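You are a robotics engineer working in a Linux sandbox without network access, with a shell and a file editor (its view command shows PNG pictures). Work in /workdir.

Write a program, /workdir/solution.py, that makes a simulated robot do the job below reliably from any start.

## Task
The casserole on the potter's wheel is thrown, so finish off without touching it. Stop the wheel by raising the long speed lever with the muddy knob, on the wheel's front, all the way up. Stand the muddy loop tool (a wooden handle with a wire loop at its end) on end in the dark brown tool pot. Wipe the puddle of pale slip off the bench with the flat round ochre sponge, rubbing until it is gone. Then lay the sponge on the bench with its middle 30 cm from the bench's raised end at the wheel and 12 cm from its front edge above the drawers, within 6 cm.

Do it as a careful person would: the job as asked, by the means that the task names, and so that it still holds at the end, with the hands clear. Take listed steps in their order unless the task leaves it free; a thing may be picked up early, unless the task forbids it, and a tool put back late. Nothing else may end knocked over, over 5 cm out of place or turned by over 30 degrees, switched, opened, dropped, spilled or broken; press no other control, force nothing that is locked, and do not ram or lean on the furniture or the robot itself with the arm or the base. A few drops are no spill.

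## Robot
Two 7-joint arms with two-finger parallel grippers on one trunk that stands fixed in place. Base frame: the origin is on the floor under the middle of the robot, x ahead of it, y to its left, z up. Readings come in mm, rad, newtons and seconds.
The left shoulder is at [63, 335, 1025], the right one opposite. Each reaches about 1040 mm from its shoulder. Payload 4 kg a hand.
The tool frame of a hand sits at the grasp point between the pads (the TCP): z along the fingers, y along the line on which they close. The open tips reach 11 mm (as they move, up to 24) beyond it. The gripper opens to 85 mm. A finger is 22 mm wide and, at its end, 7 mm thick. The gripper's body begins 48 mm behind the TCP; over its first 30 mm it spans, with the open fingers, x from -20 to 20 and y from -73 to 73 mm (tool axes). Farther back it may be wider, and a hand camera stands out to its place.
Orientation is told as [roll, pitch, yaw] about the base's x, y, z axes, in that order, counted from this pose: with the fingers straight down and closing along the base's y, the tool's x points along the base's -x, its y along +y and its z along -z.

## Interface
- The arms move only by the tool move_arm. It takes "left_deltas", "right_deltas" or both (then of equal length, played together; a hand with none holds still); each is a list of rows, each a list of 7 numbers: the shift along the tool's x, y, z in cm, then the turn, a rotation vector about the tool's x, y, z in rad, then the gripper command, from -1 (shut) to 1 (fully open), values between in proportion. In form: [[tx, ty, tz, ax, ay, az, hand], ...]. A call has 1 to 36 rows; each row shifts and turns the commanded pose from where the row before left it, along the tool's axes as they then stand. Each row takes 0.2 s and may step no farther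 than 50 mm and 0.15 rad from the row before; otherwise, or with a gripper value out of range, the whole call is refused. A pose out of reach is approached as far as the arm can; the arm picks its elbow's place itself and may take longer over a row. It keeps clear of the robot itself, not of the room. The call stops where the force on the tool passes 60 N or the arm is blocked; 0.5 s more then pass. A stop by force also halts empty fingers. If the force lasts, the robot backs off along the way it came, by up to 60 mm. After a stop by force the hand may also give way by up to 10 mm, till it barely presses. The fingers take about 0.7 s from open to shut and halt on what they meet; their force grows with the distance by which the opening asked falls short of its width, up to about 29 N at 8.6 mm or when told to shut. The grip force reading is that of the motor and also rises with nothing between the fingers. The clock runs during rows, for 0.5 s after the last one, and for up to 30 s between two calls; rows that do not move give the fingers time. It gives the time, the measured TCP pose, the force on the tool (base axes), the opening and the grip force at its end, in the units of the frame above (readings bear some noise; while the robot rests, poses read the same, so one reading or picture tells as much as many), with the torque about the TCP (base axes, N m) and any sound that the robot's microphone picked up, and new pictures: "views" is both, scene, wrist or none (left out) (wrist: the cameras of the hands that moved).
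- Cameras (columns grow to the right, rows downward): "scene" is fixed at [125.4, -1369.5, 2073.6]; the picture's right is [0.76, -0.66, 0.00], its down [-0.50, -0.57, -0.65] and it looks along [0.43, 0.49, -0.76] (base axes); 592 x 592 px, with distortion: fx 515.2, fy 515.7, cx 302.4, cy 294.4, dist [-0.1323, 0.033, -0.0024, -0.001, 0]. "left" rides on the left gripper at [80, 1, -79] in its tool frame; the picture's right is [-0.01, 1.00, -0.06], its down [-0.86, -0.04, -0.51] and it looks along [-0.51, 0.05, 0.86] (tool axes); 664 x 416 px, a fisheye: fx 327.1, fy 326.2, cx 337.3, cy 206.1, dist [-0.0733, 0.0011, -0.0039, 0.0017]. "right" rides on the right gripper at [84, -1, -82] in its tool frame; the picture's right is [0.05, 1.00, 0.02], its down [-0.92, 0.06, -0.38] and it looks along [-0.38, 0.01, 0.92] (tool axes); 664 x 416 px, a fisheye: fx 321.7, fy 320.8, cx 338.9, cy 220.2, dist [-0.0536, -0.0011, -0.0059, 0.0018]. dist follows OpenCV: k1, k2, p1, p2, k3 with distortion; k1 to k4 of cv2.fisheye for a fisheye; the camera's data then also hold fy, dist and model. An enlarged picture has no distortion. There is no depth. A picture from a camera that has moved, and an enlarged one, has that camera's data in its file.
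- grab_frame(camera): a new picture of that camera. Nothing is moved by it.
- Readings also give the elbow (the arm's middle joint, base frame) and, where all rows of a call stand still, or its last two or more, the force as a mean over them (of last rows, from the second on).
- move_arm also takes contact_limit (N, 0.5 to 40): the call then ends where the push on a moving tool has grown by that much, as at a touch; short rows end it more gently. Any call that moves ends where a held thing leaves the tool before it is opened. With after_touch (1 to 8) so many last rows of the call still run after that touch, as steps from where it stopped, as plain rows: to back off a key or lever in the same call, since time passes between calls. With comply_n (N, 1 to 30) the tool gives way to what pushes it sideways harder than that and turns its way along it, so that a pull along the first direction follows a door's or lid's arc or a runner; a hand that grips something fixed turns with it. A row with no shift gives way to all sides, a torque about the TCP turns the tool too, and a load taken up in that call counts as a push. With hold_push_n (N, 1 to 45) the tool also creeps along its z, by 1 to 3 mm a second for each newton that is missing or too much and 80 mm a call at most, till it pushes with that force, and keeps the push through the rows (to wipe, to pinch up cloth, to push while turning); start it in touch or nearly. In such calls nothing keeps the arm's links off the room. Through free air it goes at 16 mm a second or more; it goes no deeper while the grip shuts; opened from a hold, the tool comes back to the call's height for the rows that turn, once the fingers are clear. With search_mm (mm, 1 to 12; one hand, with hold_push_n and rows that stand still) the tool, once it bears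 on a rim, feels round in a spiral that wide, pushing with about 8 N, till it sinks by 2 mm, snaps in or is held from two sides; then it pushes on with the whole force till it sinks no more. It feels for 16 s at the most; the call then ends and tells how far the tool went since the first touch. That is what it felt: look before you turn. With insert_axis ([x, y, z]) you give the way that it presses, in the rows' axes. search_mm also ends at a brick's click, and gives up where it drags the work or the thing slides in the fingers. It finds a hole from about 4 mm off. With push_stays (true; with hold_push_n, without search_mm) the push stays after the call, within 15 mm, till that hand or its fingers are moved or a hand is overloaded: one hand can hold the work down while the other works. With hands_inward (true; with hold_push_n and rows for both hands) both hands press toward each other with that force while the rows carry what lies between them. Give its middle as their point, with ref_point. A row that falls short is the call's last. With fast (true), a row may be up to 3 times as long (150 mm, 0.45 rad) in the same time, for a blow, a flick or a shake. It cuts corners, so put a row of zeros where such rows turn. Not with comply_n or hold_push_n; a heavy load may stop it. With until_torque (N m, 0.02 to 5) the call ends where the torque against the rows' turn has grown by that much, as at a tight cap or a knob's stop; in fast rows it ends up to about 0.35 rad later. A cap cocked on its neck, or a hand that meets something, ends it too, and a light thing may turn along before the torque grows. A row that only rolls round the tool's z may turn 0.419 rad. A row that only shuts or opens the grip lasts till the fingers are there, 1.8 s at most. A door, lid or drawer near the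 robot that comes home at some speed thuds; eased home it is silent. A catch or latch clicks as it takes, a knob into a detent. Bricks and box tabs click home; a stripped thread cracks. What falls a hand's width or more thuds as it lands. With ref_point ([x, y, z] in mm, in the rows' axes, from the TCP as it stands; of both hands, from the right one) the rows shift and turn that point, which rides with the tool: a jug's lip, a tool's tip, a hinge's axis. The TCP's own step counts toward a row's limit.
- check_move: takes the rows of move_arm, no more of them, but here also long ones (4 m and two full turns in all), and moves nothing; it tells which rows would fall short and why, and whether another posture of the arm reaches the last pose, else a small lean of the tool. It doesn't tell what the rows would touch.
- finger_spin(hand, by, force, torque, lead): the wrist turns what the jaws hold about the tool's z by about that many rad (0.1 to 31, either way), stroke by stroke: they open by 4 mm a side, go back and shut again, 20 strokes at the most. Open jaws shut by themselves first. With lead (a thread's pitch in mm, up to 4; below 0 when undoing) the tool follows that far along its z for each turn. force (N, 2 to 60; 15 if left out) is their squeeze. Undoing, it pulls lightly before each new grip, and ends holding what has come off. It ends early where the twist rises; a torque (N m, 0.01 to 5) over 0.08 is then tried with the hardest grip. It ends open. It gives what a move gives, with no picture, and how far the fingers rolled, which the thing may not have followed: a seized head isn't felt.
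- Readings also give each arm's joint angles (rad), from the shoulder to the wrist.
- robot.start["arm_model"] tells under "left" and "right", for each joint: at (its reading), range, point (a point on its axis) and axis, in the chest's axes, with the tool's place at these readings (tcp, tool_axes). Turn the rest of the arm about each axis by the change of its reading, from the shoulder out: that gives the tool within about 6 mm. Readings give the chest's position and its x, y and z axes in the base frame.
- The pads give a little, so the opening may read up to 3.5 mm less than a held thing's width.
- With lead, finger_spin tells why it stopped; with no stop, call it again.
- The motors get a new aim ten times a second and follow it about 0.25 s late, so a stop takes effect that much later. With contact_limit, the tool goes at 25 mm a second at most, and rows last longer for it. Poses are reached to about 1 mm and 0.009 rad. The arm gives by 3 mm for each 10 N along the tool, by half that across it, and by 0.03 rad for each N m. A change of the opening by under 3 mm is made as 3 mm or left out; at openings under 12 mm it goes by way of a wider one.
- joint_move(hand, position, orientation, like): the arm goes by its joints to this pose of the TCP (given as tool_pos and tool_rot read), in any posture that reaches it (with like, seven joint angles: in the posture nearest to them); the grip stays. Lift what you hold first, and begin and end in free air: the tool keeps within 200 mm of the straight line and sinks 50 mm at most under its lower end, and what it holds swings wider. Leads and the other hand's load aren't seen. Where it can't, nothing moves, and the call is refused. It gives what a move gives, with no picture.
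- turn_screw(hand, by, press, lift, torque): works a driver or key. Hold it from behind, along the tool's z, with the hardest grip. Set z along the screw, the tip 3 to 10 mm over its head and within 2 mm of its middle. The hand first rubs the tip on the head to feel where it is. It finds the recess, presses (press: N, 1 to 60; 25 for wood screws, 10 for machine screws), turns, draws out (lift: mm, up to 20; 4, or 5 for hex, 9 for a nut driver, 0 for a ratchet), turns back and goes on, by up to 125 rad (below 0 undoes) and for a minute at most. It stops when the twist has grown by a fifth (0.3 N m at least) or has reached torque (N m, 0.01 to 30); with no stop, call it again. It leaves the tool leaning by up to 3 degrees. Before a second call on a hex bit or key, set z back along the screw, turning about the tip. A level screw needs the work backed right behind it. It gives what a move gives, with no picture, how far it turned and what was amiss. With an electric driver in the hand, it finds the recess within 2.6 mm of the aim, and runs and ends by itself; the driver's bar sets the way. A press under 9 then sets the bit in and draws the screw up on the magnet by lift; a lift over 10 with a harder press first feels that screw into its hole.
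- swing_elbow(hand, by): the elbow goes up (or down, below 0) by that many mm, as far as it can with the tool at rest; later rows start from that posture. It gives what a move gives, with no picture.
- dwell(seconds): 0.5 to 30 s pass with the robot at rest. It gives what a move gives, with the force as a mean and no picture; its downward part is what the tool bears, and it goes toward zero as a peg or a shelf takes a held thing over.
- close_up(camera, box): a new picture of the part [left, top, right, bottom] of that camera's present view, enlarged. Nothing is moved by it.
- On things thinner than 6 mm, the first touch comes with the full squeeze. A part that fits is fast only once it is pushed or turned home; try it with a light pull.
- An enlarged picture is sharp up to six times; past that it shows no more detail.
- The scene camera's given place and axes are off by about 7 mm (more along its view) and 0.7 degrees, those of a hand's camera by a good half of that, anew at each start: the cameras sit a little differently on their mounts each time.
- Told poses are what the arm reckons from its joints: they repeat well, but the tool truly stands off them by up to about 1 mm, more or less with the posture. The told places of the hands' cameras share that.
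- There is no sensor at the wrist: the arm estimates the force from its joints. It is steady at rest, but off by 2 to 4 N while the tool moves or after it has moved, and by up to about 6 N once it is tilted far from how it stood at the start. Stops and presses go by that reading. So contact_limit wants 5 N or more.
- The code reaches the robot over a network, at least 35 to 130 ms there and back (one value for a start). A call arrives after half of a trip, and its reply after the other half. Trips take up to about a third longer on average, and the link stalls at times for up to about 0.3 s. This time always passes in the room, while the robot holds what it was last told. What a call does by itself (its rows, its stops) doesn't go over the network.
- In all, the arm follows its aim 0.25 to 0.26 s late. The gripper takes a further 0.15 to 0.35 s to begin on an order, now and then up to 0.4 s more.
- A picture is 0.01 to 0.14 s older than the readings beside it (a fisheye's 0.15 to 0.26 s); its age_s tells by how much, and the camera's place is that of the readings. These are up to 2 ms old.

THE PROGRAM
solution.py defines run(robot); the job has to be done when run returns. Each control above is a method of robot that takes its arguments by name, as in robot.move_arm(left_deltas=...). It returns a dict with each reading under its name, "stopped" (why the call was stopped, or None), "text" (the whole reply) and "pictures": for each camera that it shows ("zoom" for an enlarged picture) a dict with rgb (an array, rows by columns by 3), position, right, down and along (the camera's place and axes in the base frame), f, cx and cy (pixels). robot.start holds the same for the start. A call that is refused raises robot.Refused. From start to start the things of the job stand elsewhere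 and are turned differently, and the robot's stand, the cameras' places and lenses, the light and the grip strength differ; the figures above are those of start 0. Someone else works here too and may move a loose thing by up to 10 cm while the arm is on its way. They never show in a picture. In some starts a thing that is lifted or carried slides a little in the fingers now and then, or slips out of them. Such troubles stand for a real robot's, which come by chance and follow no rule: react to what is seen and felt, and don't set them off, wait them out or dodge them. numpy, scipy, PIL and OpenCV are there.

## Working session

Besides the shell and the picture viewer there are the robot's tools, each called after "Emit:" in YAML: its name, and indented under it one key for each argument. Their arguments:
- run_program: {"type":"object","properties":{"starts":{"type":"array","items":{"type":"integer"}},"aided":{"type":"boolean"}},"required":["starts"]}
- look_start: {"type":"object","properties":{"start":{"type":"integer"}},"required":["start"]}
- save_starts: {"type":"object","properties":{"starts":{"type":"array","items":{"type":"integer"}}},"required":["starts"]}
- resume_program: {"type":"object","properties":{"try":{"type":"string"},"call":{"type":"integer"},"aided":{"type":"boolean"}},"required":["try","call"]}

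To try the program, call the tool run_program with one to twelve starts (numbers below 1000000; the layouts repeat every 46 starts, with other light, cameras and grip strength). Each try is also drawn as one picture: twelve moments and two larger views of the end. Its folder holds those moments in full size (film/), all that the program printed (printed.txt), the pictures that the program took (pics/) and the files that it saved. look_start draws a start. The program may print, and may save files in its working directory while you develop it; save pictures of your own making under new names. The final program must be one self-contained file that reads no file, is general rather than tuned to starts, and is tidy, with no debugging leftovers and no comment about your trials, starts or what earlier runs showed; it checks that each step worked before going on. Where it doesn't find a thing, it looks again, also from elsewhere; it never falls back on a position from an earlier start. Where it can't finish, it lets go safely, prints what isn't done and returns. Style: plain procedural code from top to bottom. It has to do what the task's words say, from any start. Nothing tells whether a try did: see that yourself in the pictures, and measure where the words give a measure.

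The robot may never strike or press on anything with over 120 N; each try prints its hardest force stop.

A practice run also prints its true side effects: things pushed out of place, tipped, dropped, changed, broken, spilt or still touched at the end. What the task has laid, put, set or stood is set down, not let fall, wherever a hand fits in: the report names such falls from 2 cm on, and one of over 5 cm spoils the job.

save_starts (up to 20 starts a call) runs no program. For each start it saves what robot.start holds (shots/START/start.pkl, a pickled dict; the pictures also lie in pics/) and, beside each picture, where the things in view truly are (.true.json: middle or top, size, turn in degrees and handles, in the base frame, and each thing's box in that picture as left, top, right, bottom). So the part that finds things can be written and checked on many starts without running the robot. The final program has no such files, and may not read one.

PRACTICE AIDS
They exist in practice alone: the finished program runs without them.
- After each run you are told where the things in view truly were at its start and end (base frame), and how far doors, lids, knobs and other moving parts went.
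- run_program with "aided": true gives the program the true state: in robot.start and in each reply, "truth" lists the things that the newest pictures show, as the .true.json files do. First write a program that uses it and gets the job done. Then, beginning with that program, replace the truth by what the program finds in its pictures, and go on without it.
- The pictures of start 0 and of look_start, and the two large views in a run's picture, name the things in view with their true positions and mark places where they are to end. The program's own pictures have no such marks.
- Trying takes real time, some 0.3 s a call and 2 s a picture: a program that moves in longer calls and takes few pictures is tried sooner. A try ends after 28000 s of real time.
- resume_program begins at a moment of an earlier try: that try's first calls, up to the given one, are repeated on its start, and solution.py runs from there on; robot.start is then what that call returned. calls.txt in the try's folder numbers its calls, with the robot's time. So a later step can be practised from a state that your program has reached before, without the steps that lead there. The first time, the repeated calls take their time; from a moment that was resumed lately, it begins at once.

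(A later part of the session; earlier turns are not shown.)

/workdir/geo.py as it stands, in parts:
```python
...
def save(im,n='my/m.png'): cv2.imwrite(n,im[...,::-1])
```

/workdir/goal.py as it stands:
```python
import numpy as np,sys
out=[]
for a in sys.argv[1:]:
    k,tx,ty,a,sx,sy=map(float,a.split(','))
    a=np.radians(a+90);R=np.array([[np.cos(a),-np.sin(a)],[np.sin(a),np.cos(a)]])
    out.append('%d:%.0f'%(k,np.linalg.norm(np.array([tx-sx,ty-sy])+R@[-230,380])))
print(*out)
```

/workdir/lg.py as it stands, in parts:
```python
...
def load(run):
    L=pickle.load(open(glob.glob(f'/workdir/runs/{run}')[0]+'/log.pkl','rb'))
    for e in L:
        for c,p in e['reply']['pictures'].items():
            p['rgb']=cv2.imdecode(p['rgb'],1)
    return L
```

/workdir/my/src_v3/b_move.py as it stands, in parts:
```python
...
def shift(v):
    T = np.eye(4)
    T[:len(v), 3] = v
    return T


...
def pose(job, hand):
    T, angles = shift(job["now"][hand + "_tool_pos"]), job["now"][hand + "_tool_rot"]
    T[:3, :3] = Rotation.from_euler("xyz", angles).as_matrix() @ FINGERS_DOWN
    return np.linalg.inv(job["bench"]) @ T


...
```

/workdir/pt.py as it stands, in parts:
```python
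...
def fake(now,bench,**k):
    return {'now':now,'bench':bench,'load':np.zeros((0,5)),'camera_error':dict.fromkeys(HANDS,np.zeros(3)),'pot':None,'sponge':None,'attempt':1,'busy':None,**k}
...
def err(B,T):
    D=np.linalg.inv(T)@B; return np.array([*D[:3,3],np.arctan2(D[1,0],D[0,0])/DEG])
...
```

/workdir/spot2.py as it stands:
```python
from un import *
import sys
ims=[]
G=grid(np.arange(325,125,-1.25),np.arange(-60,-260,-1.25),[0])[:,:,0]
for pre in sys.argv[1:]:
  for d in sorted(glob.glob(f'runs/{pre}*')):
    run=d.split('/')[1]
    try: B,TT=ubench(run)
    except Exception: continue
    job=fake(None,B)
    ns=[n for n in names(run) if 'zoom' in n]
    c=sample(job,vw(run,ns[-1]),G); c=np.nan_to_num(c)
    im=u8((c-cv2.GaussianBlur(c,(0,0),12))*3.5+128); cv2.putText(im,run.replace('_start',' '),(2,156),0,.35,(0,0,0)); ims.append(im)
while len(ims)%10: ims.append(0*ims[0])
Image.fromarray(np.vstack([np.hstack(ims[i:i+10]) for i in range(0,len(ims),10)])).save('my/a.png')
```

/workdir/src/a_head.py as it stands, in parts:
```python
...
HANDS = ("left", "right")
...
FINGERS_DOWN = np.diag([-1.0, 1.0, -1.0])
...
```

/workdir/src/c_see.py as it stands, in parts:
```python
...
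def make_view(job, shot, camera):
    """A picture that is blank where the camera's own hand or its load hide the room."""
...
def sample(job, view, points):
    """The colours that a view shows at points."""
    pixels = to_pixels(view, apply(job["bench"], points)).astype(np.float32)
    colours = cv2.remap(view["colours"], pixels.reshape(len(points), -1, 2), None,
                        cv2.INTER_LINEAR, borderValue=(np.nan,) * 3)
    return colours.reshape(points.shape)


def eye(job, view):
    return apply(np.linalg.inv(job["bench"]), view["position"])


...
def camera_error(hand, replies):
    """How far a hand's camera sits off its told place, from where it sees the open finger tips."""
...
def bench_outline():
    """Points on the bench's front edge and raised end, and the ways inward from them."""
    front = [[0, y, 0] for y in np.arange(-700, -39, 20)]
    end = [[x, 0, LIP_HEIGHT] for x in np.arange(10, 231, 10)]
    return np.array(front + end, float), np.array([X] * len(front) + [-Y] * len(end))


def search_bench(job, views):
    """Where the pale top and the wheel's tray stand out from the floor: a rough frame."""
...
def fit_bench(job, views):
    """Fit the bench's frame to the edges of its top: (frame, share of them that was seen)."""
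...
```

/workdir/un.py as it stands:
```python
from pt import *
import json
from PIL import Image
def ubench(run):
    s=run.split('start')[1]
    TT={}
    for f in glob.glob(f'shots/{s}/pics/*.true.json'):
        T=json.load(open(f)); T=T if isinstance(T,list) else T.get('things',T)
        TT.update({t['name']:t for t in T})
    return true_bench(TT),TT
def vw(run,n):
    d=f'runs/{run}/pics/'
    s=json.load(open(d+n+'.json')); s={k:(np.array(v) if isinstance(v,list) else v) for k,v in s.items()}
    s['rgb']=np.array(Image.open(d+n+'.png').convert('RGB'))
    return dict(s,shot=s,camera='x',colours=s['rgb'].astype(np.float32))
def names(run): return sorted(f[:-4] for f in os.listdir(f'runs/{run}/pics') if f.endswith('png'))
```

Emit:
run_program:
  starts: [12680,19038,16053,109338,542116,368225,306495,352285,253599,347046,206694,714137]

```text
start 12680: the program ran to its end; ended at 242 s after 118 calls; force stops 0; side effects: none; picture: runs/050_start12680/film.png
truly, at the start (base frame, mm): wheel speed lever middle [555.0, 242.0, 552.0], turned to 20.0 degrees (shut 0.0, open 30.0); muddy loop tool middle [386.0, -231.0, 732.0], turned 121.0 degrees; brown tool pot middle [534.0, -261.0, 782.0], turned 78.0 degrees; muddy round sponge middle [611.0, -28.0, 736.0]; pottery bench top [601.0, -627.0, 725.0], turned -93.0 degrees; middle-sized clay ball middle [643.0, -258.0, 756.0]; pointed wooden rib middle [668.0, -95.0, 728.0], turned -93.0 degrees; plaster block middle [723.0, -152.0, 742.0], turned -93.0 degrees; small clay ball middle [759.0, -290.0, 753.0]; wet clay dab middle [582.0, 43.0, 738.0]; small clay lump middle [724.0, -78.0, 738.0]; calliper leg middle [540.0, -510.0, 733.0], turned to 0.0 degrees (shut 0.0, open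 70.0); banding wheel top middle [749.0, -485.0, 797.0], turned to -0.0 degrees (shut 0.0, open 360.0)
truly, at the end (base frame, mm): wheel speed lever middle [554.0, 236.0, 566.0], turned to 0.0 degrees (shut 0.0, open 30.0); muddy loop tool middle [543.0, -274.0, 794.0], turned 124.0 degrees; brown tool pot middle [534.0, -261.0, 782.0], turned 78.0 degrees; muddy round sponge middle [393.0, -229.0, 736.0]; pottery bench top [601.0, -627.0, 725.0], turned -93.0 degrees
truly, parts that move: wheel speed lever turns from 0 (shut) to 30 (open) degrees: 20 at the start, -0 to 20 on the way, 0 at the end; calliper leg turns from 0 (shut) to 70 (open) degrees: 0 at the start, 0 to 0 on the way, 0 at the end; banding wheel top turns from 0 (shut) to 360 (open) degrees: -0 at the start, -0 to -0 on the way, -0 at the end; wheel head turns from 0 (shut) to 360 (open) degrees: 22665.5 at the start, 22665.5 to 30699.2 on the way, 30699.2 at the end; wheel power switch turns from 0 (shut) to 24 (open) degrees: 24 at the start, 24 to 24 on the way, 24 at the end; wheel reverse switch turns from 0 (shut) to 24 (open) degrees: -0 at the start, -0 to -0 on the way, -0 at the end; top bench drawer slides from 0 (shut) to 360 (open) mm: 0 at the start, 0 to 0 on the way, 0 at the end; middle bench drawer slides from 0 (shut) to 360 (open) mm: 0 at the start, 0 to 0 on the way, 0 at the end
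Done.

start 19038: the program ran to its end; ended at 268 s after 118 calls; force stops 0; side effects: none; picture: runs/050_start19038/film.png
truly, at the start (base frame, mm): wheel speed lever middle [753.0, 122.0, 545.0], turned to 20.0 degrees (shut 0.0, open 30.0); muddy loop tool middle [591.0, -395.0, 725.0], turned -131.0 degrees; brown tool pot middle [732.0, -417.0, 775.0], turned -22.0 degrees; muddy round sponge middle [841.0, -139.0, 729.0]; pottery bench top [902.0, -735.0, 717.0], turned -86.0 degrees
truly, at the end (base frame, mm): wheel speed lever middle [753.0, 116.0, 558.0], turned to 0.0 degrees (shut 0.0, open 30.0); muddy loop tool middle [752.0, -412.0, 788.0], turned -159.0 degrees; brown tool pot middle [732.0, -417.0, 775.0], turned -22.0 degrees; muddy round sponge middle [630.0, -370.0, 729.0]; pottery bench top [902.0, -735.0, 717.0], turned -86.0 degrees
truly, parts that move: wheel speed lever turns from 0 (shut) to 30 (open) degrees: 20 at the start, -0 to 20 on the way, 0 at the end; wheel head turns from 0 (shut) to 360 (open) degrees: 25734.9 at the start, 25734.9 to 34696.5 on the way, 34696.5 at the end; wheel power switch turns from 0 (shut) to 24 (open) degrees: 24 at the start, 24 to 24 on the way, 24 at the end; wheel reverse switch turns from 0 (shut) to 24 (open) degrees: -0 at the start, -0 to -0 on the way, -0 at the end; calliper leg turns from 0 (shut) to 70 (open) degrees: 0 at the start, 0 to 0 on the way, 0 at the end; top bench drawer slides from 0 (shut) to 360 (open) mm: 0 at the start, 0 to 0 on the way, 0 at the end; banding wheel top turns from 0 (shut) to 360 (open) degrees: -0 at the start, -0 to -0 on the way, -0 at the end; middle bench drawer slides from 0 (shut) to 360 (open) mm: 0 at the start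, 0 to 0 on the way, 0 at the end
Done.

start 16053: the program ran to its end; ended at 289 s after 141 calls; force stops 0; side effects: none; picture: runs/050_start16053/film.png
truly, at the start (base frame, mm): wheel speed lever middle [886.0, 229.0, 547.0], turned to 20.0 degrees (shut 0.0, open 30.0); muddy loop tool middle [698.0, -268.0, 727.0], turned 153.0 degrees; brown tool pot middle [826.0, -316.0, 777.0], turned -96.0 degrees; muddy round sponge middle [931.0, -43.0, 731.0]; pottery bench top [894.0, -640.0, 720.0], turned -96.0 degrees
truly, at the end (base frame, mm): wheel speed lever middle [886.0, 224.0, 561.0], turned to 0.0 degrees (shut 0.0, open 30.0); muddy loop tool middle [844.0, -312.0, 789.0], turned -155.0 degrees; brown tool pot middle [827.0, -316.0, 777.0], turned -96.0 degrees; muddy round sponge middle [697.0, -240.0, 731.0]; pottery bench top [894.0, -640.0, 720.0], turned -96.0 degrees
truly, parts that move: wheel speed lever turns from 0 (shut) to 30 (open) degrees: 20 at the start, -0 to 20 on the way, 0 at the end; wheel head turns from 0 (shut) to 360 (open) degrees: 35526.6 at the start, 35526.6 to 43621.2 on the way, 43621.2 at the end; wheel power switch turns from 0 (shut) to 24 (open) degrees: 24 at the start, 24 to 24 on the way, 24 at the end; wheel reverse switch turns from 0 (shut) to 24 (open) degrees: -0 at the start, -0 to -0 on the way, -0 at the end; calliper leg turns from 0 (shut) to 70 (open) degrees: 0 at the start, 0 to 0 on the way, 0 at the end; top bench drawer slides from 0 (shut) to 360 (open) mm: 0 at the start, 0 to 0 on the way, 0 at the end; banding wheel top turns from 0 (shut) to 360 (open) degrees: -0 at the start, -0 to -0 on the way, -0 at the end; middle bench drawer slides from 0 (shut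) to 360 (open) mm: 0 at the start, 0 to 0 on the way, 0 at the end
The attempt failed: the loop tool has moved
Done.

start 109338: the program ran to its end; ended at 251 s after 117 calls; force stops 0; side effects: none; picture: runs/050_start109338/film.png
truly, at the start (base frame, mm): wheel speed lever middle [615.0, 217.0, 552.0], turned to 20.0 degrees (shut 0.0, open 30.0); muddy loop tool middle [461.0, -267.0, 732.0], turned 143.0 degrees; brown tool pot middle [609.0, -287.0, 782.0], turned -95.0 degrees; muddy round sponge middle [706.0, -44.0, 736.0]; pottery bench top [773.0, -639.0, 724.0], turned -86.0 degrees; wet clay dab middle [668.0, 24.0, 737.0]
truly, at the end (base frame, mm): wheel speed lever middle [616.0, 211.0, 565.0], turned to 0.0 degrees (shut 0.0, open 30.0); muddy loop tool middle [617.0, -300.0, 793.0], turned 112.0 degrees; brown tool pot middle [609.0, -287.0, 782.0], turned -95.0 degrees; muddy round sponge middle [504.0, -263.0, 736.0]; pottery bench top [773.0, -639.0, 724.0], turned -86.0 degrees
truly, parts that move: wheel speed lever turns from 0 (shut) to 30 (open) degrees: 20 at the start, -0 to 20 on the way, 0 at the end; wheel head turns from 0 (shut) to 360 (open) degrees: 23097 at the start, 23097 to 31329.2 on the way, 31329.2 at the end; wheel power switch turns from 0 (shut) to 24 (open) degrees: 24 at the start, 24 to 24 on the way, 24 at the end; wheel reverse switch turns from 0 (shut) to 24 (open) degrees: -0 at the start, -0 to -0 on the way, -0 at the end; calliper leg turns from 0 (shut) to 70 (open) degrees: 0 at the start, 0 to 0 on the way, 0 at the end; top bench drawer slides from 0 (shut) to 360 (open) mm: 0 at the start, 0 to 0 on the way, 0 at the end; banding wheel top turns from 0 (shut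) to 360 (open) degrees: -0 at the start, -0 to -0 on the way, -0 at the end; middle bench drawer slides from 0 (shut) to 360 (open) mm: 0 at the start, 0 to 0 on the way, 0 at the end
Done.

start 542116: the program ran to its end; ended at 267 s after 122 calls; force stops 0; side effects: none; picture: runs/050_start542116/film.png
truly, at the start (base frame, mm): wheel speed lever middle [858.0, 309.0, 532.0], turned to 20.0 degrees (shut 0.0, open 30.0); muddy loop tool middle [694.0, -174.0, 712.0], turned -50.0 degrees; brown tool pot middle [881.0, -231.0, 763.0], turned 81.0 degrees; muddy round sponge middle [952.0, 50.0, 717.0]; pottery bench top [1028.0, -544.0, 705.0], turned -85.0 degrees
truly, at the end (base frame, mm): wheel speed lever middle [858.0, 304.0, 546.0], turned to 0.0 degrees (shut 0.0, open 30.0); muddy loop tool middle [897.0, -216.0, 776.0], turned -130.0 degrees; brown tool pot middle [881.0, -231.0, 763.0], turned 81.0 degrees; muddy round sponge middle [759.0, -188.0, 716.0]; pottery bench top [1028.0, -544.0, 705.0], turned -85.0 degrees
truly, parts that move: wheel speed lever turns from 0 (shut) to 30 (open) degrees: 20 at the start, -0 to 20 on the way, 0 at the end; wheel head turns from 0 (shut) to 360 (open) degrees: 24137.1 at the start, 24137.1 to 32683.7 on the way, 32683.7 at the end; wheel power switch turns from 0 (shut) to 24 (open) degrees: 24 at the start, 24 to 24 on the way, 24 at the end; wheel reverse switch turns from 0 (shut) to 24 (open) degrees: -0 at the start, -0 to -0 on the way, -0 at the end; calliper leg turns from 0 (shut) to 70 (open) degrees: 0 at the start, 0 to 0 on the way, 0 at the end; top bench drawer slides from 0 (shut) to 360 (open) mm: 0 at the start, 0 to 0 on the way, 0 at the end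; banding wheel top turns from 0 (shut) to 360 (open) degrees: -0 at the start, -0 to -0 on the way, -0 at the end; middle bench drawer slides from 0 (shut) to 360 (open) mm: 0 at the start, 0 to 0 on the way, 0 at the end
Done.

start 368225: the program ran to its end; ended at 280 s after 118 calls; force stops 0; side effects: none; picture: runs/050_start368225/film.png
truly, at the start (base frame, mm): wheel speed lever middle [521.0, 127.0, 541.0], turned to 20.0 degrees (shut 0.0, open 30.0); muddy loop tool middle [402.0, -418.0, 721.0], turned -77.0 degrees; brown tool pot middle [551.0, -459.0, 772.0], turned -15.0 degrees; muddy round sponge middle [612.0, -133.0, 726.0]; pottery bench top [678.0, -728.0, 714.0], turned -86.0 degrees; wet clay dab middle [573.0, -66.0, 727.0]
truly, at the end (base frame, mm): wheel speed lever middle [521.0, 122.0, 555.0], turned to 0.0 degrees (shut 0.0, open 30.0); muddy loop tool middle [555.0, -442.0, 784.0], turned -92.0 degrees; brown tool pot middle [551.0, -459.0, 772.0], turned -15.0 degrees; muddy round sponge middle [421.0, -367.0, 725.0]; pottery bench top [678.0, -728.0, 714.0], turned -86.0 degrees
truly, parts that move: wheel speed lever turns from 0 (shut) to 30 (open) degrees: 20 at the start, -0 to 20 on the way, 0 at the end; wheel head turns from 0 (shut) to 360 (open) degrees: 31858 at the start, 31858 to 39972.8 on the way, 39972.8 at the end; wheel power switch turns from 0 (shut) to 24 (open) degrees: 24 at the start, 24 to 24 on the way, 24 at the end; wheel reverse switch turns from 0 (shut) to 24 (open) degrees: -0 at the start, -0 to -0 on the way, -0 at the end; calliper leg turns from 0 (shut) to 70 (open) degrees: 0 at the start, 0 to 0 on the way, 0 at the end; top bench drawer slides from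 0 (shut) to 360 (open) mm: 0 at the start, 0 to 0 on the way, 0 at the end; banding wheel top turns from 0 (shut) to 360 (open) degrees: -0 at the start, -0 to -0 on the way, -0 at the end; middle bench drawer slides from 0 (shut) to 360 (open) mm: 0 at the start, 0 to 0 on the way, 0 at the end
Done.

start 306495: the program ran to its end; ended at 288 s after 132 calls; force stops 0; side effects: none; picture: runs/050_start306495/film.png
truly, at the start (base frame, mm): wheel speed lever middle [762.0, -403.0, 539.0], turned to 20.0 degrees (shut 0.0, open 30.0); muddy loop tool middle [288.0, -643.0, 719.0], turned 41.0 degrees; brown tool pot middle [337.0, -781.0, 769.0], turned -152.0 degrees; muddy round sponge middle [625.0, -642.0, 723.0]; pottery bench top [220.0, -1083.0, 712.0], turned -135.0 degrees
truly, at the end (base frame, mm): wheel speed lever middle [758.0, -407.0, 553.0], turned to 0.0 degrees (shut 0.0, open 30.0); muddy loop tool middle [328.0, -798.0, 782.0], turned 65.0 degrees; brown tool pot middle [337.0, -781.0, 769.0], turned -152.0 degrees; muddy round sponge middle [324.0, -647.0, 723.0]; pottery bench top [220.0, -1083.0, 712.0], turned -135.0 degrees
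truly, parts that move: wheel speed lever turns from 0 (shut) to 30 (open) degrees: 20 at the start, -0 to 20 on the way, 0 at the end; wheel head turns from 0 (shut) to 360 (open) degrees: 43903.9 at the start, 43903.9 to 51915.8 on the way, 51915.8 at the end; wheel power switch turns from 0 (shut) to 24 (open) degrees: 24 at the start, 24 to 24 on the way, 24 at the end; wheel reverse switch turns from 0 (shut) to 24 (open) degrees: -0 at the start, -0 to -0 on the way, -0 at the end; calliper leg turns from 0 (shut) to 70 (open) degrees: 0 at the start, 0 to 0 on the way, 0 at the end; top bench drawer slides from 0 (shut) to 360 (open) mm: 0 at the start, 0 to 0 on the way, 0 at the end; middle bench drawer slides from 0 (shut) to 360 (open) mm: 0 at the start, 0 to 0 on the way, 0 at the end; banding wheel top turns from 0 (shut) to 360 (open) degrees: -0 at the start, -0 to -0 on the way, -0 at the end
The attempt failed: the bench was not found
Done.

start 352285: the program ran to its end; ended at 354 s after 168 calls; force stops 0; side effects: none; picture: runs/050_start352285/film.png
truly, at the start (base frame, mm): wheel speed lever middle [811.0, -324.0, 535.0], turned to 20.0 degrees (shut 0.0, open 30.0); muddy loop tool middle [300.0, -576.0, 716.0], turned -73.0 degrees; brown tool pot middle [386.0, -694.0, 766.0], turned 48.0 degrees; muddy round sponge middle [678.0, -566.0, 720.0]; pottery bench top [282.0, -1015.0, 708.0], turned -134.0 degrees
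truly, at the end (base frame, mm): wheel speed lever middle [807.0, -328.0, 549.0], turned to 0.0 degrees (shut 0.0, open 30.0); muddy loop tool middle [383.0, -708.0, 777.0], turned 89.0 degrees; brown tool pot middle [386.0, -694.0, 766.0], turned 48.0 degrees; muddy round sponge middle [378.0, -582.0, 720.0]; pottery bench top [282.0, -1015.0, 708.0], turned -134.0 degrees
truly, parts that move: wheel speed lever turns from 0 (shut) to 30 (open) degrees: 20 at the start, -0 to 20 on the way, 0 at the end; wheel head turns from 0 (shut) to 360 (open) degrees: 43242.5 at the start, 43242.5 to 52011.4 on the way, 52011.4 at the end; wheel power switch turns from 0 (shut) to 24 (open) degrees: 24 at the start, 24 to 24 on the way, 24 at the end; wheel reverse switch turns from 0 (shut) to 24 (open) degrees: -0 at the start, -0 to -0 on the way, -0 at the end; calliper leg turns from 0 (shut) to 70 (open) degrees: 0 at the start, 0 to 0 on the way, 0 at the end; top bench drawer slides from 0 (shut) to 360 (open) mm: 0 at the start, 0 to 0 on the way, 0 at the end; banding wheel top turns from 0 (shut) to 360 (open) degrees: -0 at the start, -0 to -0 on the way, -0 at the end; middle bench drawer slides from 0 (shut) to 360 (open) mm: 0 at the start, 0 to 0 on the way, 0 at the end
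The attempt failed: the bench was not found
The attempt failed: stopped in row 3 (right hand): the held thing left the tool; the commanded pose is now the measured one
Done.

start 253599: the program ran to its end; ended at 249 s after 125 calls; force stops 0; side effects: none; picture: runs/050_start253599/film.png
truly, at the start (base frame, mm): wheel speed lever middle [519.0, 156.0, 549.0], turned to 20.0 degrees (shut 0.0, open 30.0); muddy loop tool middle [362.0, -283.0, 729.0], turned 14.0 degrees; brown tool pot middle [436.0, -464.0, 780.0], turned 16.0 degrees; muddy round sponge middle [585.0, -112.0, 734.0]; pottery bench top [595.0, -710.0, 722.0], turned -91.0 degrees; middle-sized clay ball middle [625.0, -340.0, 753.0]; pointed wooden rib middle [644.0, -177.0, 725.0], turned -91.0 degrees; wet clay dab middle [553.0, -41.0, 735.0]; plaster block middle [714.0, -238.0, 739.0], turned -80.0 degrees; small clay lump middle [700.0, -158.0, 736.0]; small clay ball middle [742.0, -368.0, 750.0]; wet clay casserole middle [733.0, 217.0, 770.0]
truly, at the end (base frame, mm): wheel speed lever middle [519.0, 151.0, 563.0], turned to 0.0 degrees (shut 0.0, open 30.0); muddy loop tool middle [435.0, -482.0, 792.0], turned 94.0 degrees; brown tool pot middle [436.0, -464.0, 780.0], turned 16.0 degrees; muddy round sponge middle [381.0, -314.0, 733.0]; pottery bench top [595.0, -710.0, 722.0], turned -91.0 degrees
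truly, parts that move: wheel speed lever turns from 0 (shut) to 30 (open) degrees: 20 at the start, -0 to 20 on the way, 0 at the end; wheel head turns from 0 (shut) to 360 (open) degrees: 23044.7 at the start, 23044.7 to 31029.9 on the way, 31029.9 at the end; wheel power switch turns from 0 (shut) to 24 (open) degrees: 24 at the start, 24 to 24 on the way, 24 at the end; wheel reverse switch turns from 0 (shut) to 24 (open) degrees: -0 at the start, -0 to -0 on the way, -0 at the end; calliper leg turns from 0 (shut) to 70 (open) degrees: 0 at the start, 0 to 0 on the way, 0 at the end; top bench drawer slides from 0 (shut) to 360 (open) mm: 0 at the start, 0 to 0 on the way, 0 at the end; banding wheel top turns from 0 (shut) to 360 (open) degrees: -0 at the start, -0 to -0 on the way, -0 at the end; middle bench drawer slides from 0 (shut) to 360 (open) mm: 0 at the start, 0 to 0 on the way, 0 at the end
Done.

start 347046: the program ran to its end; ended at 311 s after 151 calls; force stops 0; side effects: none; picture: runs/050_start347046/film.png
truly, at the start (base frame, mm): wheel speed lever middle [822.0, 236.0, 547.0], turned to 20.0 degrees (shut 0.0, open 30.0); muddy loop tool middle [559.0, -206.0, 727.0], turned -85.0 degrees; brown tool pot middle [749.0, -280.0, 777.0], turned 9.0 degrees; muddy round sponge middle [867.0, -36.0, 731.0]; pottery bench top [832.0, -634.0, 720.0], turned -95.0 degrees
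truly, at the end (base frame, mm): wheel speed lever middle [822.0, 231.0, 561.0], turned to 0.0 degrees (shut 0.0, open 30.0); muddy loop tool middle [760.0, -298.0, 790.0], turned 110.0 degrees; brown tool pot middle [749.0, -280.0, 777.0], turned 9.0 degrees; muddy round sponge middle [634.0, -234.0, 731.0]; pottery bench top [832.0, -634.0, 720.0], turned -95.0 degrees
truly, parts that move: wheel speed lever turns from 0 (shut) to 30 (open) degrees: 20 at the start, -0 to 20 on the way, 0 at the end; wheel head turns from 0 (shut) to 360 (open) degrees: 24992.2 at the start, 24992.2 to 33337.2 on the way, 33337.2 at the end; wheel power switch turns from 0 (shut) to 24 (open) degrees: 24 at the start, 24 to 24 on the way, 24 at the end; wheel reverse switch turns from 0 (shut) to 24 (open) degrees: -0 at the start, -0 to -0 on the way, -0 at the end; calliper leg turns from 0 (shut) to 70 (open) degrees: 0 at the start, 0 to 0 on the way, 0 at the end; top bench drawer slides from 0 (shut) to 360 (open) mm: 0 at the start, 0 to 0 on the way, 0 at the end; middle bench drawer slides from 0 (shut) to 360 (open) mm: 0 at the start, 0 to 0 on the way, 0 at the end; banding wheel top turns from 0 (shut) to 360 (open) degrees: -0 at the start, -0 to -0 on the way, -0 at the end
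The attempt failed: stopped in row 4 (right hand): the held thing left the tool; the commanded pose is now the measured one
Done.

start 206694: the program ran to its end; ended at 272 s after 116 calls; force stops 0; side effects: none; picture: runs/050_start206694/film.png
truly, at the start (base frame, mm): wheel speed lever middle [787.0, -356.0, 536.0], turned to 20.0 degrees (shut 0.0, open 30.0); muddy loop tool middle [347.0, -550.0, 716.0], turned 140.0 degrees; brown tool pot middle [383.0, -712.0, 766.0], turned 26.0 degrees; muddy round sponge middle [649.0, -595.0, 720.0]; pottery bench top [243.0, -1035.0, 709.0], turned -135.0 degrees; wet clay dab middle [676.0, -522.0, 721.0]
truly, at the end (base frame, mm): wheel speed lever middle [783.0, -360.0, 550.0], turned to 0.0 degrees (shut 0.0, open 30.0); muddy loop tool middle [397.0, -698.0, 779.0], turned -134.0 degrees; brown tool pot middle [383.0, -712.0, 766.0], turned 26.0 degrees; muddy round sponge middle [350.0, -601.0, 720.0]; pottery bench top [243.0, -1035.0, 709.0], turned -135.0 degrees
truly, parts that move: wheel speed lever turns from 0 (shut) to 30 (open) degrees: 20 at the start, -0 to 20 on the way, 0 at the end; wheel head turns from 0 (shut) to 360 (open) degrees: 32750.4 at the start, 32750.4 to 41477.7 on the way, 41477.7 at the end; wheel power switch turns from 0 (shut) to 24 (open) degrees: 24 at the start, 24 to 24 on the way, 24 at the end; wheel reverse switch turns from 0 (shut) to 24 (open) degrees: -0 at the start, -0 to -0 on the way, -0 at the end; calliper leg turns from 0 (shut) to 70 (open) degrees: 0 at the start, 0 to 0 on the way, 0 at the end; top bench drawer slides from 0 (shut) to 360 (open) mm: 0 at the start, 0 to 0 on the way, 0 at the end; middle bench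 drawer slides from 0 (shut) to 360 (open) mm: 0 at the start, 0 to 0 on the way, 0 at the end; banding wheel top turns from 0 (shut) to 360 (open) degrees: -0 at the start, -0 to -0 on the way, -0 at the end
Done.

start 714137: the program ran to its end; ended at 295 s after 143 calls; force stops 0; side effects: none; picture: runs/050_start714137/film.png
truly, at the start (base frame, mm): wheel speed lever middle [704.0, 271.0, 540.0], turned to 20.0 degrees (shut 0.0, open 30.0); muddy loop tool middle [529.0, -150.0, 720.0], turned 123.0 degrees; brown tool pot middle [671.0, -264.0, 770.0], turned -80.0 degrees; muddy round sponge middle [757.0, 0.0, 724.0]; pottery bench top [739.0, -598.0, 713.0], turned -94.0 degrees
truly, at the end (base frame, mm): wheel speed lever middle [704.0, 266.0, 554.0], turned to 0.0 degrees (shut 0.0, open 30.0); muddy loop tool middle [686.0, -277.0, 783.0], turned 134.0 degrees; brown tool pot middle [671.0, -264.0, 770.0], turned -80.0 degrees; muddy round sponge middle [534.0, -203.0, 724.0]; pottery bench top [739.0, -598.0, 713.0], turned -94.0 degrees
truly, parts that move: wheel speed lever turns from 0 (shut) to 30 (open) degrees: 20 at the start, -0 to 20 on the way, 0 at the end; wheel head turns from 0 (shut) to 360 (open) degrees: 22242.9 at the start, 22242.9 to 30488 on the way, 30488 at the end; wheel power switch turns from 0 (shut) to 24 (open) degrees: 24 at the start, 24 to 24 on the way, 24 at the end; wheel reverse switch turns from 0 (shut) to 24 (open) degrees: -0 at the start, -0 to -0 on the way, -0 at the end; calliper leg turns from 0 (shut) to 70 (open) degrees: 0 at the start, 0 to 0 on the way, 0 at the end; top bench drawer slides from 0 (shut) to 360 (open) mm: 0 at the start, 0 to 0 on the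 way, 0 at the end; banding wheel top turns from 0 (shut) to 360 (open) degrees: -0 at the start, -0 to -0 on the way, -0 at the end
The attempt failed: the loop tool has moved
Done.
```

Emit:
save_starts:
  starts: [16053,109338,542116,368225,306495,352285,253599,347046,206694,714137]

```text
shots/16053: start.pkl, pics/000_scene.true.json, pics/000_right.true.json, pics/000_left.true.json
shots/109338: start.pkl, pics/000_scene.true.json, pics/000_right.true.json, pics/000_left.true.json
shots/542116: start.pkl, pics/000_scene.true.json, pics/000_right.true.json, pics/000_left.true.json
shots/368225: start.pkl, pics/000_scene.true.json, pics/000_right.true.json, pics/000_left.true.json
shots/306495: start.pkl, pics/000_scene.true.json, pics/000_right.true.json, pics/000_left.true.json
shots/352285: start.pkl, pics/000_scene.true.json, pics/000_right.true.json, pics/000_left.true.json
shots/253599: start.pkl, pics/000_scene.true.json, pics/000_right.true.json, pics/000_left.true.json
shots/347046: start.pkl, pics/000_scene.true.json, pics/000_right.true.json, pics/000_left.true.json
shots/206694: start.pkl, pics/000_scene.true.json, pics/000_right.true.json, pics/000_left.true.json
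shots/714137: start.pkl, pics/000_scene.true.json, pics/000_right.true.json, pics/000_left.true.json
```

```bash
cd /workdir && python goal.py 12680,601,-627,-93,393,-229 19038,902,-735,-86,630,-370 16053,894,-640,-96,697,-240 109338,773,-639,-86,504,-263 542116,1028,-544,-85,759,-188 368225,678,-728,-86,421,-367 306495,220,-1083,-135,324,-647 352285,282,-1015,-134,378,-582 253599,595,-710,-91,381,-314 347046,832,-634,-95,634,-234 206694,243,-1035,-135,350,-601 714137,739,-598,-94,534,-203; sed -e 's/np.arange(325,125,-1.25),np.arange(-60,-260,-1.25)/np.arange(330,122,-.8),np.arange(-56,-264,-.8)/; s/%10/%6/; s/i+10/i+6/; s/len(ims),10/len(ims),6/' spot2.py > spot4.py; python spot4.py 050; python - <<'E'
from un import *
ims=[]
for run in ('050_start306495','050_start352285'):
    ns=names(run); print(ns[:9])
    ims.append(np.hstack([cv2.resize(vw(run,n)['rgb'],(400,250)) for n in ns[3:7]]))
    ims.append(np.hstack([cv2.resize(vw(run,n)['rgb'],(400,250)) for n in ns[:3]+ns[7:8]]))
Image.fromarray(np.vstack(ims)).save('my/b.png')
E
```

```text
12680:7 19038:16 16053:8 109338:18 542116:7 368225:2 306495:5 352285:3 253599:15 347046:2 206694:3 714137:2
['000_left', '000_right', '000_scene', '006_left', '008_right', '016_left', '018_right', '026_right', '030_right']
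['000_left', '000_right', '000_scene', '006_left', '008_right', '016_left', '018_right', '026_right', '030_right']
```

View /workdir/my/a.png

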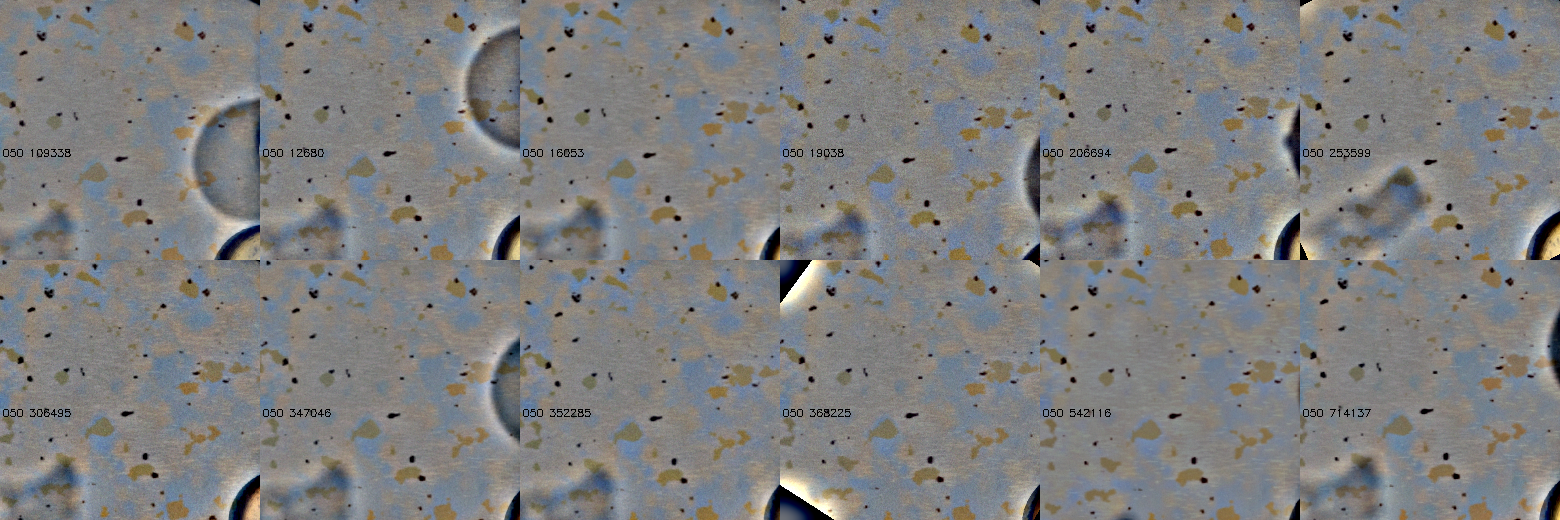

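View /workdir/my/b.png

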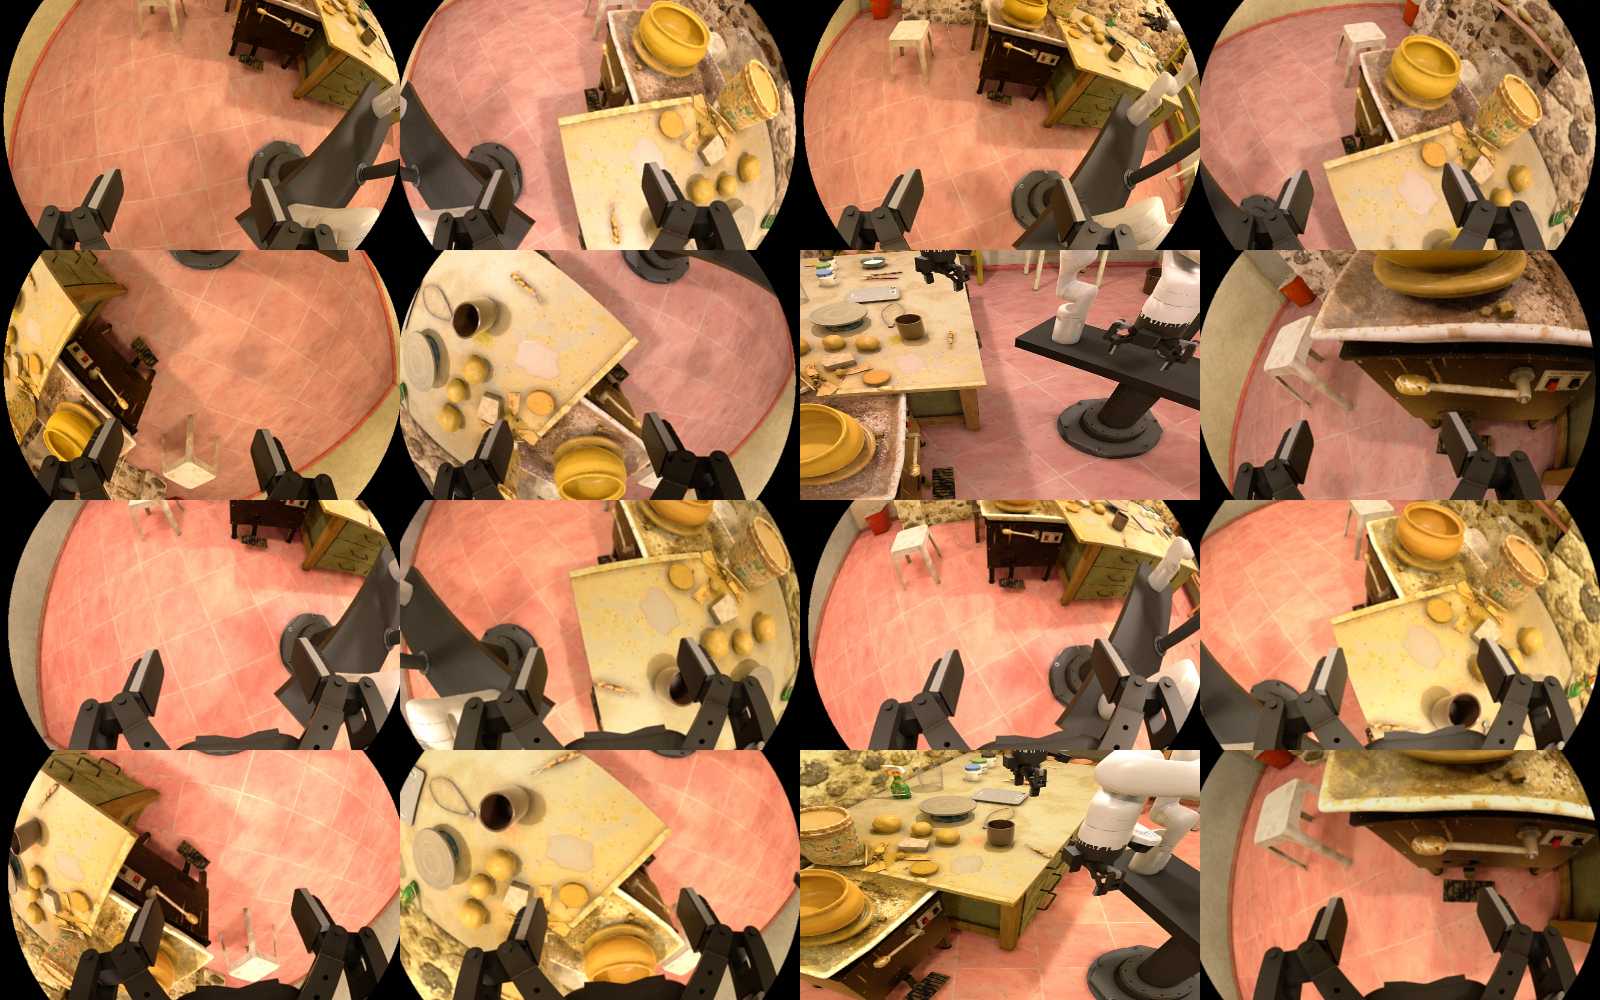

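```bash
cd /workdir && cat > bn.py <<'E'
from un import *
import sys
def cam(p):
    T=shift(p['position']); T[:3,:3]=np.transpose([p['right'],p['down'],p['along']]); return T
for run in sys.argv[1:]:
    B,TT=ubench(run); S=pickle.load(open(f"shots/{run.split('start')[1]}/start.pkl",'rb'))
    job=fake(S,np.eye(4)); job['camera_error']={h:camera_error(h,[S]) for h in HANDS}
    views=[make_view(job,S['pictures'][h],h) for h in HANDS]
    sc=make_view(job,S['pictures']['scene'],'scene')
    for k,n in enumerate(names(run)[3:7]):
        h=n[4:]; v=vw(run,n); T=cam(v)@np.linalg.inv(cam(S['pictures'][h]))@pose(job,h)
        now=dict(S); now[h+'_tool_pos']=T[:3,3]; now[h+'_tool_rot']=Rotation.from_matrix(T[:3,:3]@FINGERS_DOWN).as_euler('xyz')
        views.append(make_view(dict(job,now=now),v['shot'],h))
        if k%2:
            r=search_bench(job,views+[sc]); f,seen=fit_bench(dict(job,bench=r),views)
            P,I=bench_outline(); vis=np.any([np.isfinite(sample(dict(job,bench=f),v,P+8*I)+sample(dict(job,bench=f),v,P-8*I))[:,0] for v in views],0).mean()
            print(run,k//2,'seen %.2f in sight %.2f'%(seen,vis),err(f,B))
            if seen>=.78: break
E
python bn.py 050_start306495 050_start352285 050_start206694 046_start37460; for s in 352285 347046; do python - <<E
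from un import *
print($s,[n for n in names('050_start$s') if 'zoom' not in n][5:])
E
done; python - <<'E'
from PIL import Image
im=Image.new('RGB',(1280,1200))
for i,s in enumerate((352285,347046)): im.paste(Image.open(f'/workdir/runs/050_start{s}/film.png').crop((0,0,1280,600)),(0,600*i))
im.save('/workdir/my/a.png')
E
grep -n -i "stop\|left the" runs/050_start352285/calls.txt runs/050_start347046/calls.txt
```

```text
050_start306495 0 seen 0.70 in sight 0.93 [-6.  -2.9  3.   0.8]
050_start306495 1 seen 0.96 in sight 1.00 [-2.6  5.6  3.  -1.1]
050_start352285 0 seen 0.77 in sight 0.79 [-6.2 -2.9  7.   0.7]
050_start352285 1 seen 1.00 in sight 1.00 [-4.5 -3.   7.   0.4]
050_start206694 0 seen 0.81 in sight 0.81 [-2.7  0.2  6.   0.1]
046_start37460 0 seen 0.81 in sight 0.81 [-1.3 -1.9  6.  -0.2]
352285 ['016_left', '018_right', '026_right', '030_right', '039_right', '044_right', '064_right', '069_right', '072_right', '077_right', '085_right', '089_right', '092_right', '103_right', '107_right', '111_right', '119_right', '122_right', '126_right', '138_right', '144_right', '148_right', '151_right', '156_right', '175_right', '185_right', '196_right', '199_right']
347046 ['012_left', '016_left', '025_left', '033_right', '053_right', '057_right', '061_right', '065_right', '074_right', '078_right', '081_right', '092_right', '097_right', '100_right', '108_right', '112_right', '115_right', '127_right', '134_right', '137_right', '141_right', '145_right', '165_right', '176_right', '179_right']
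```

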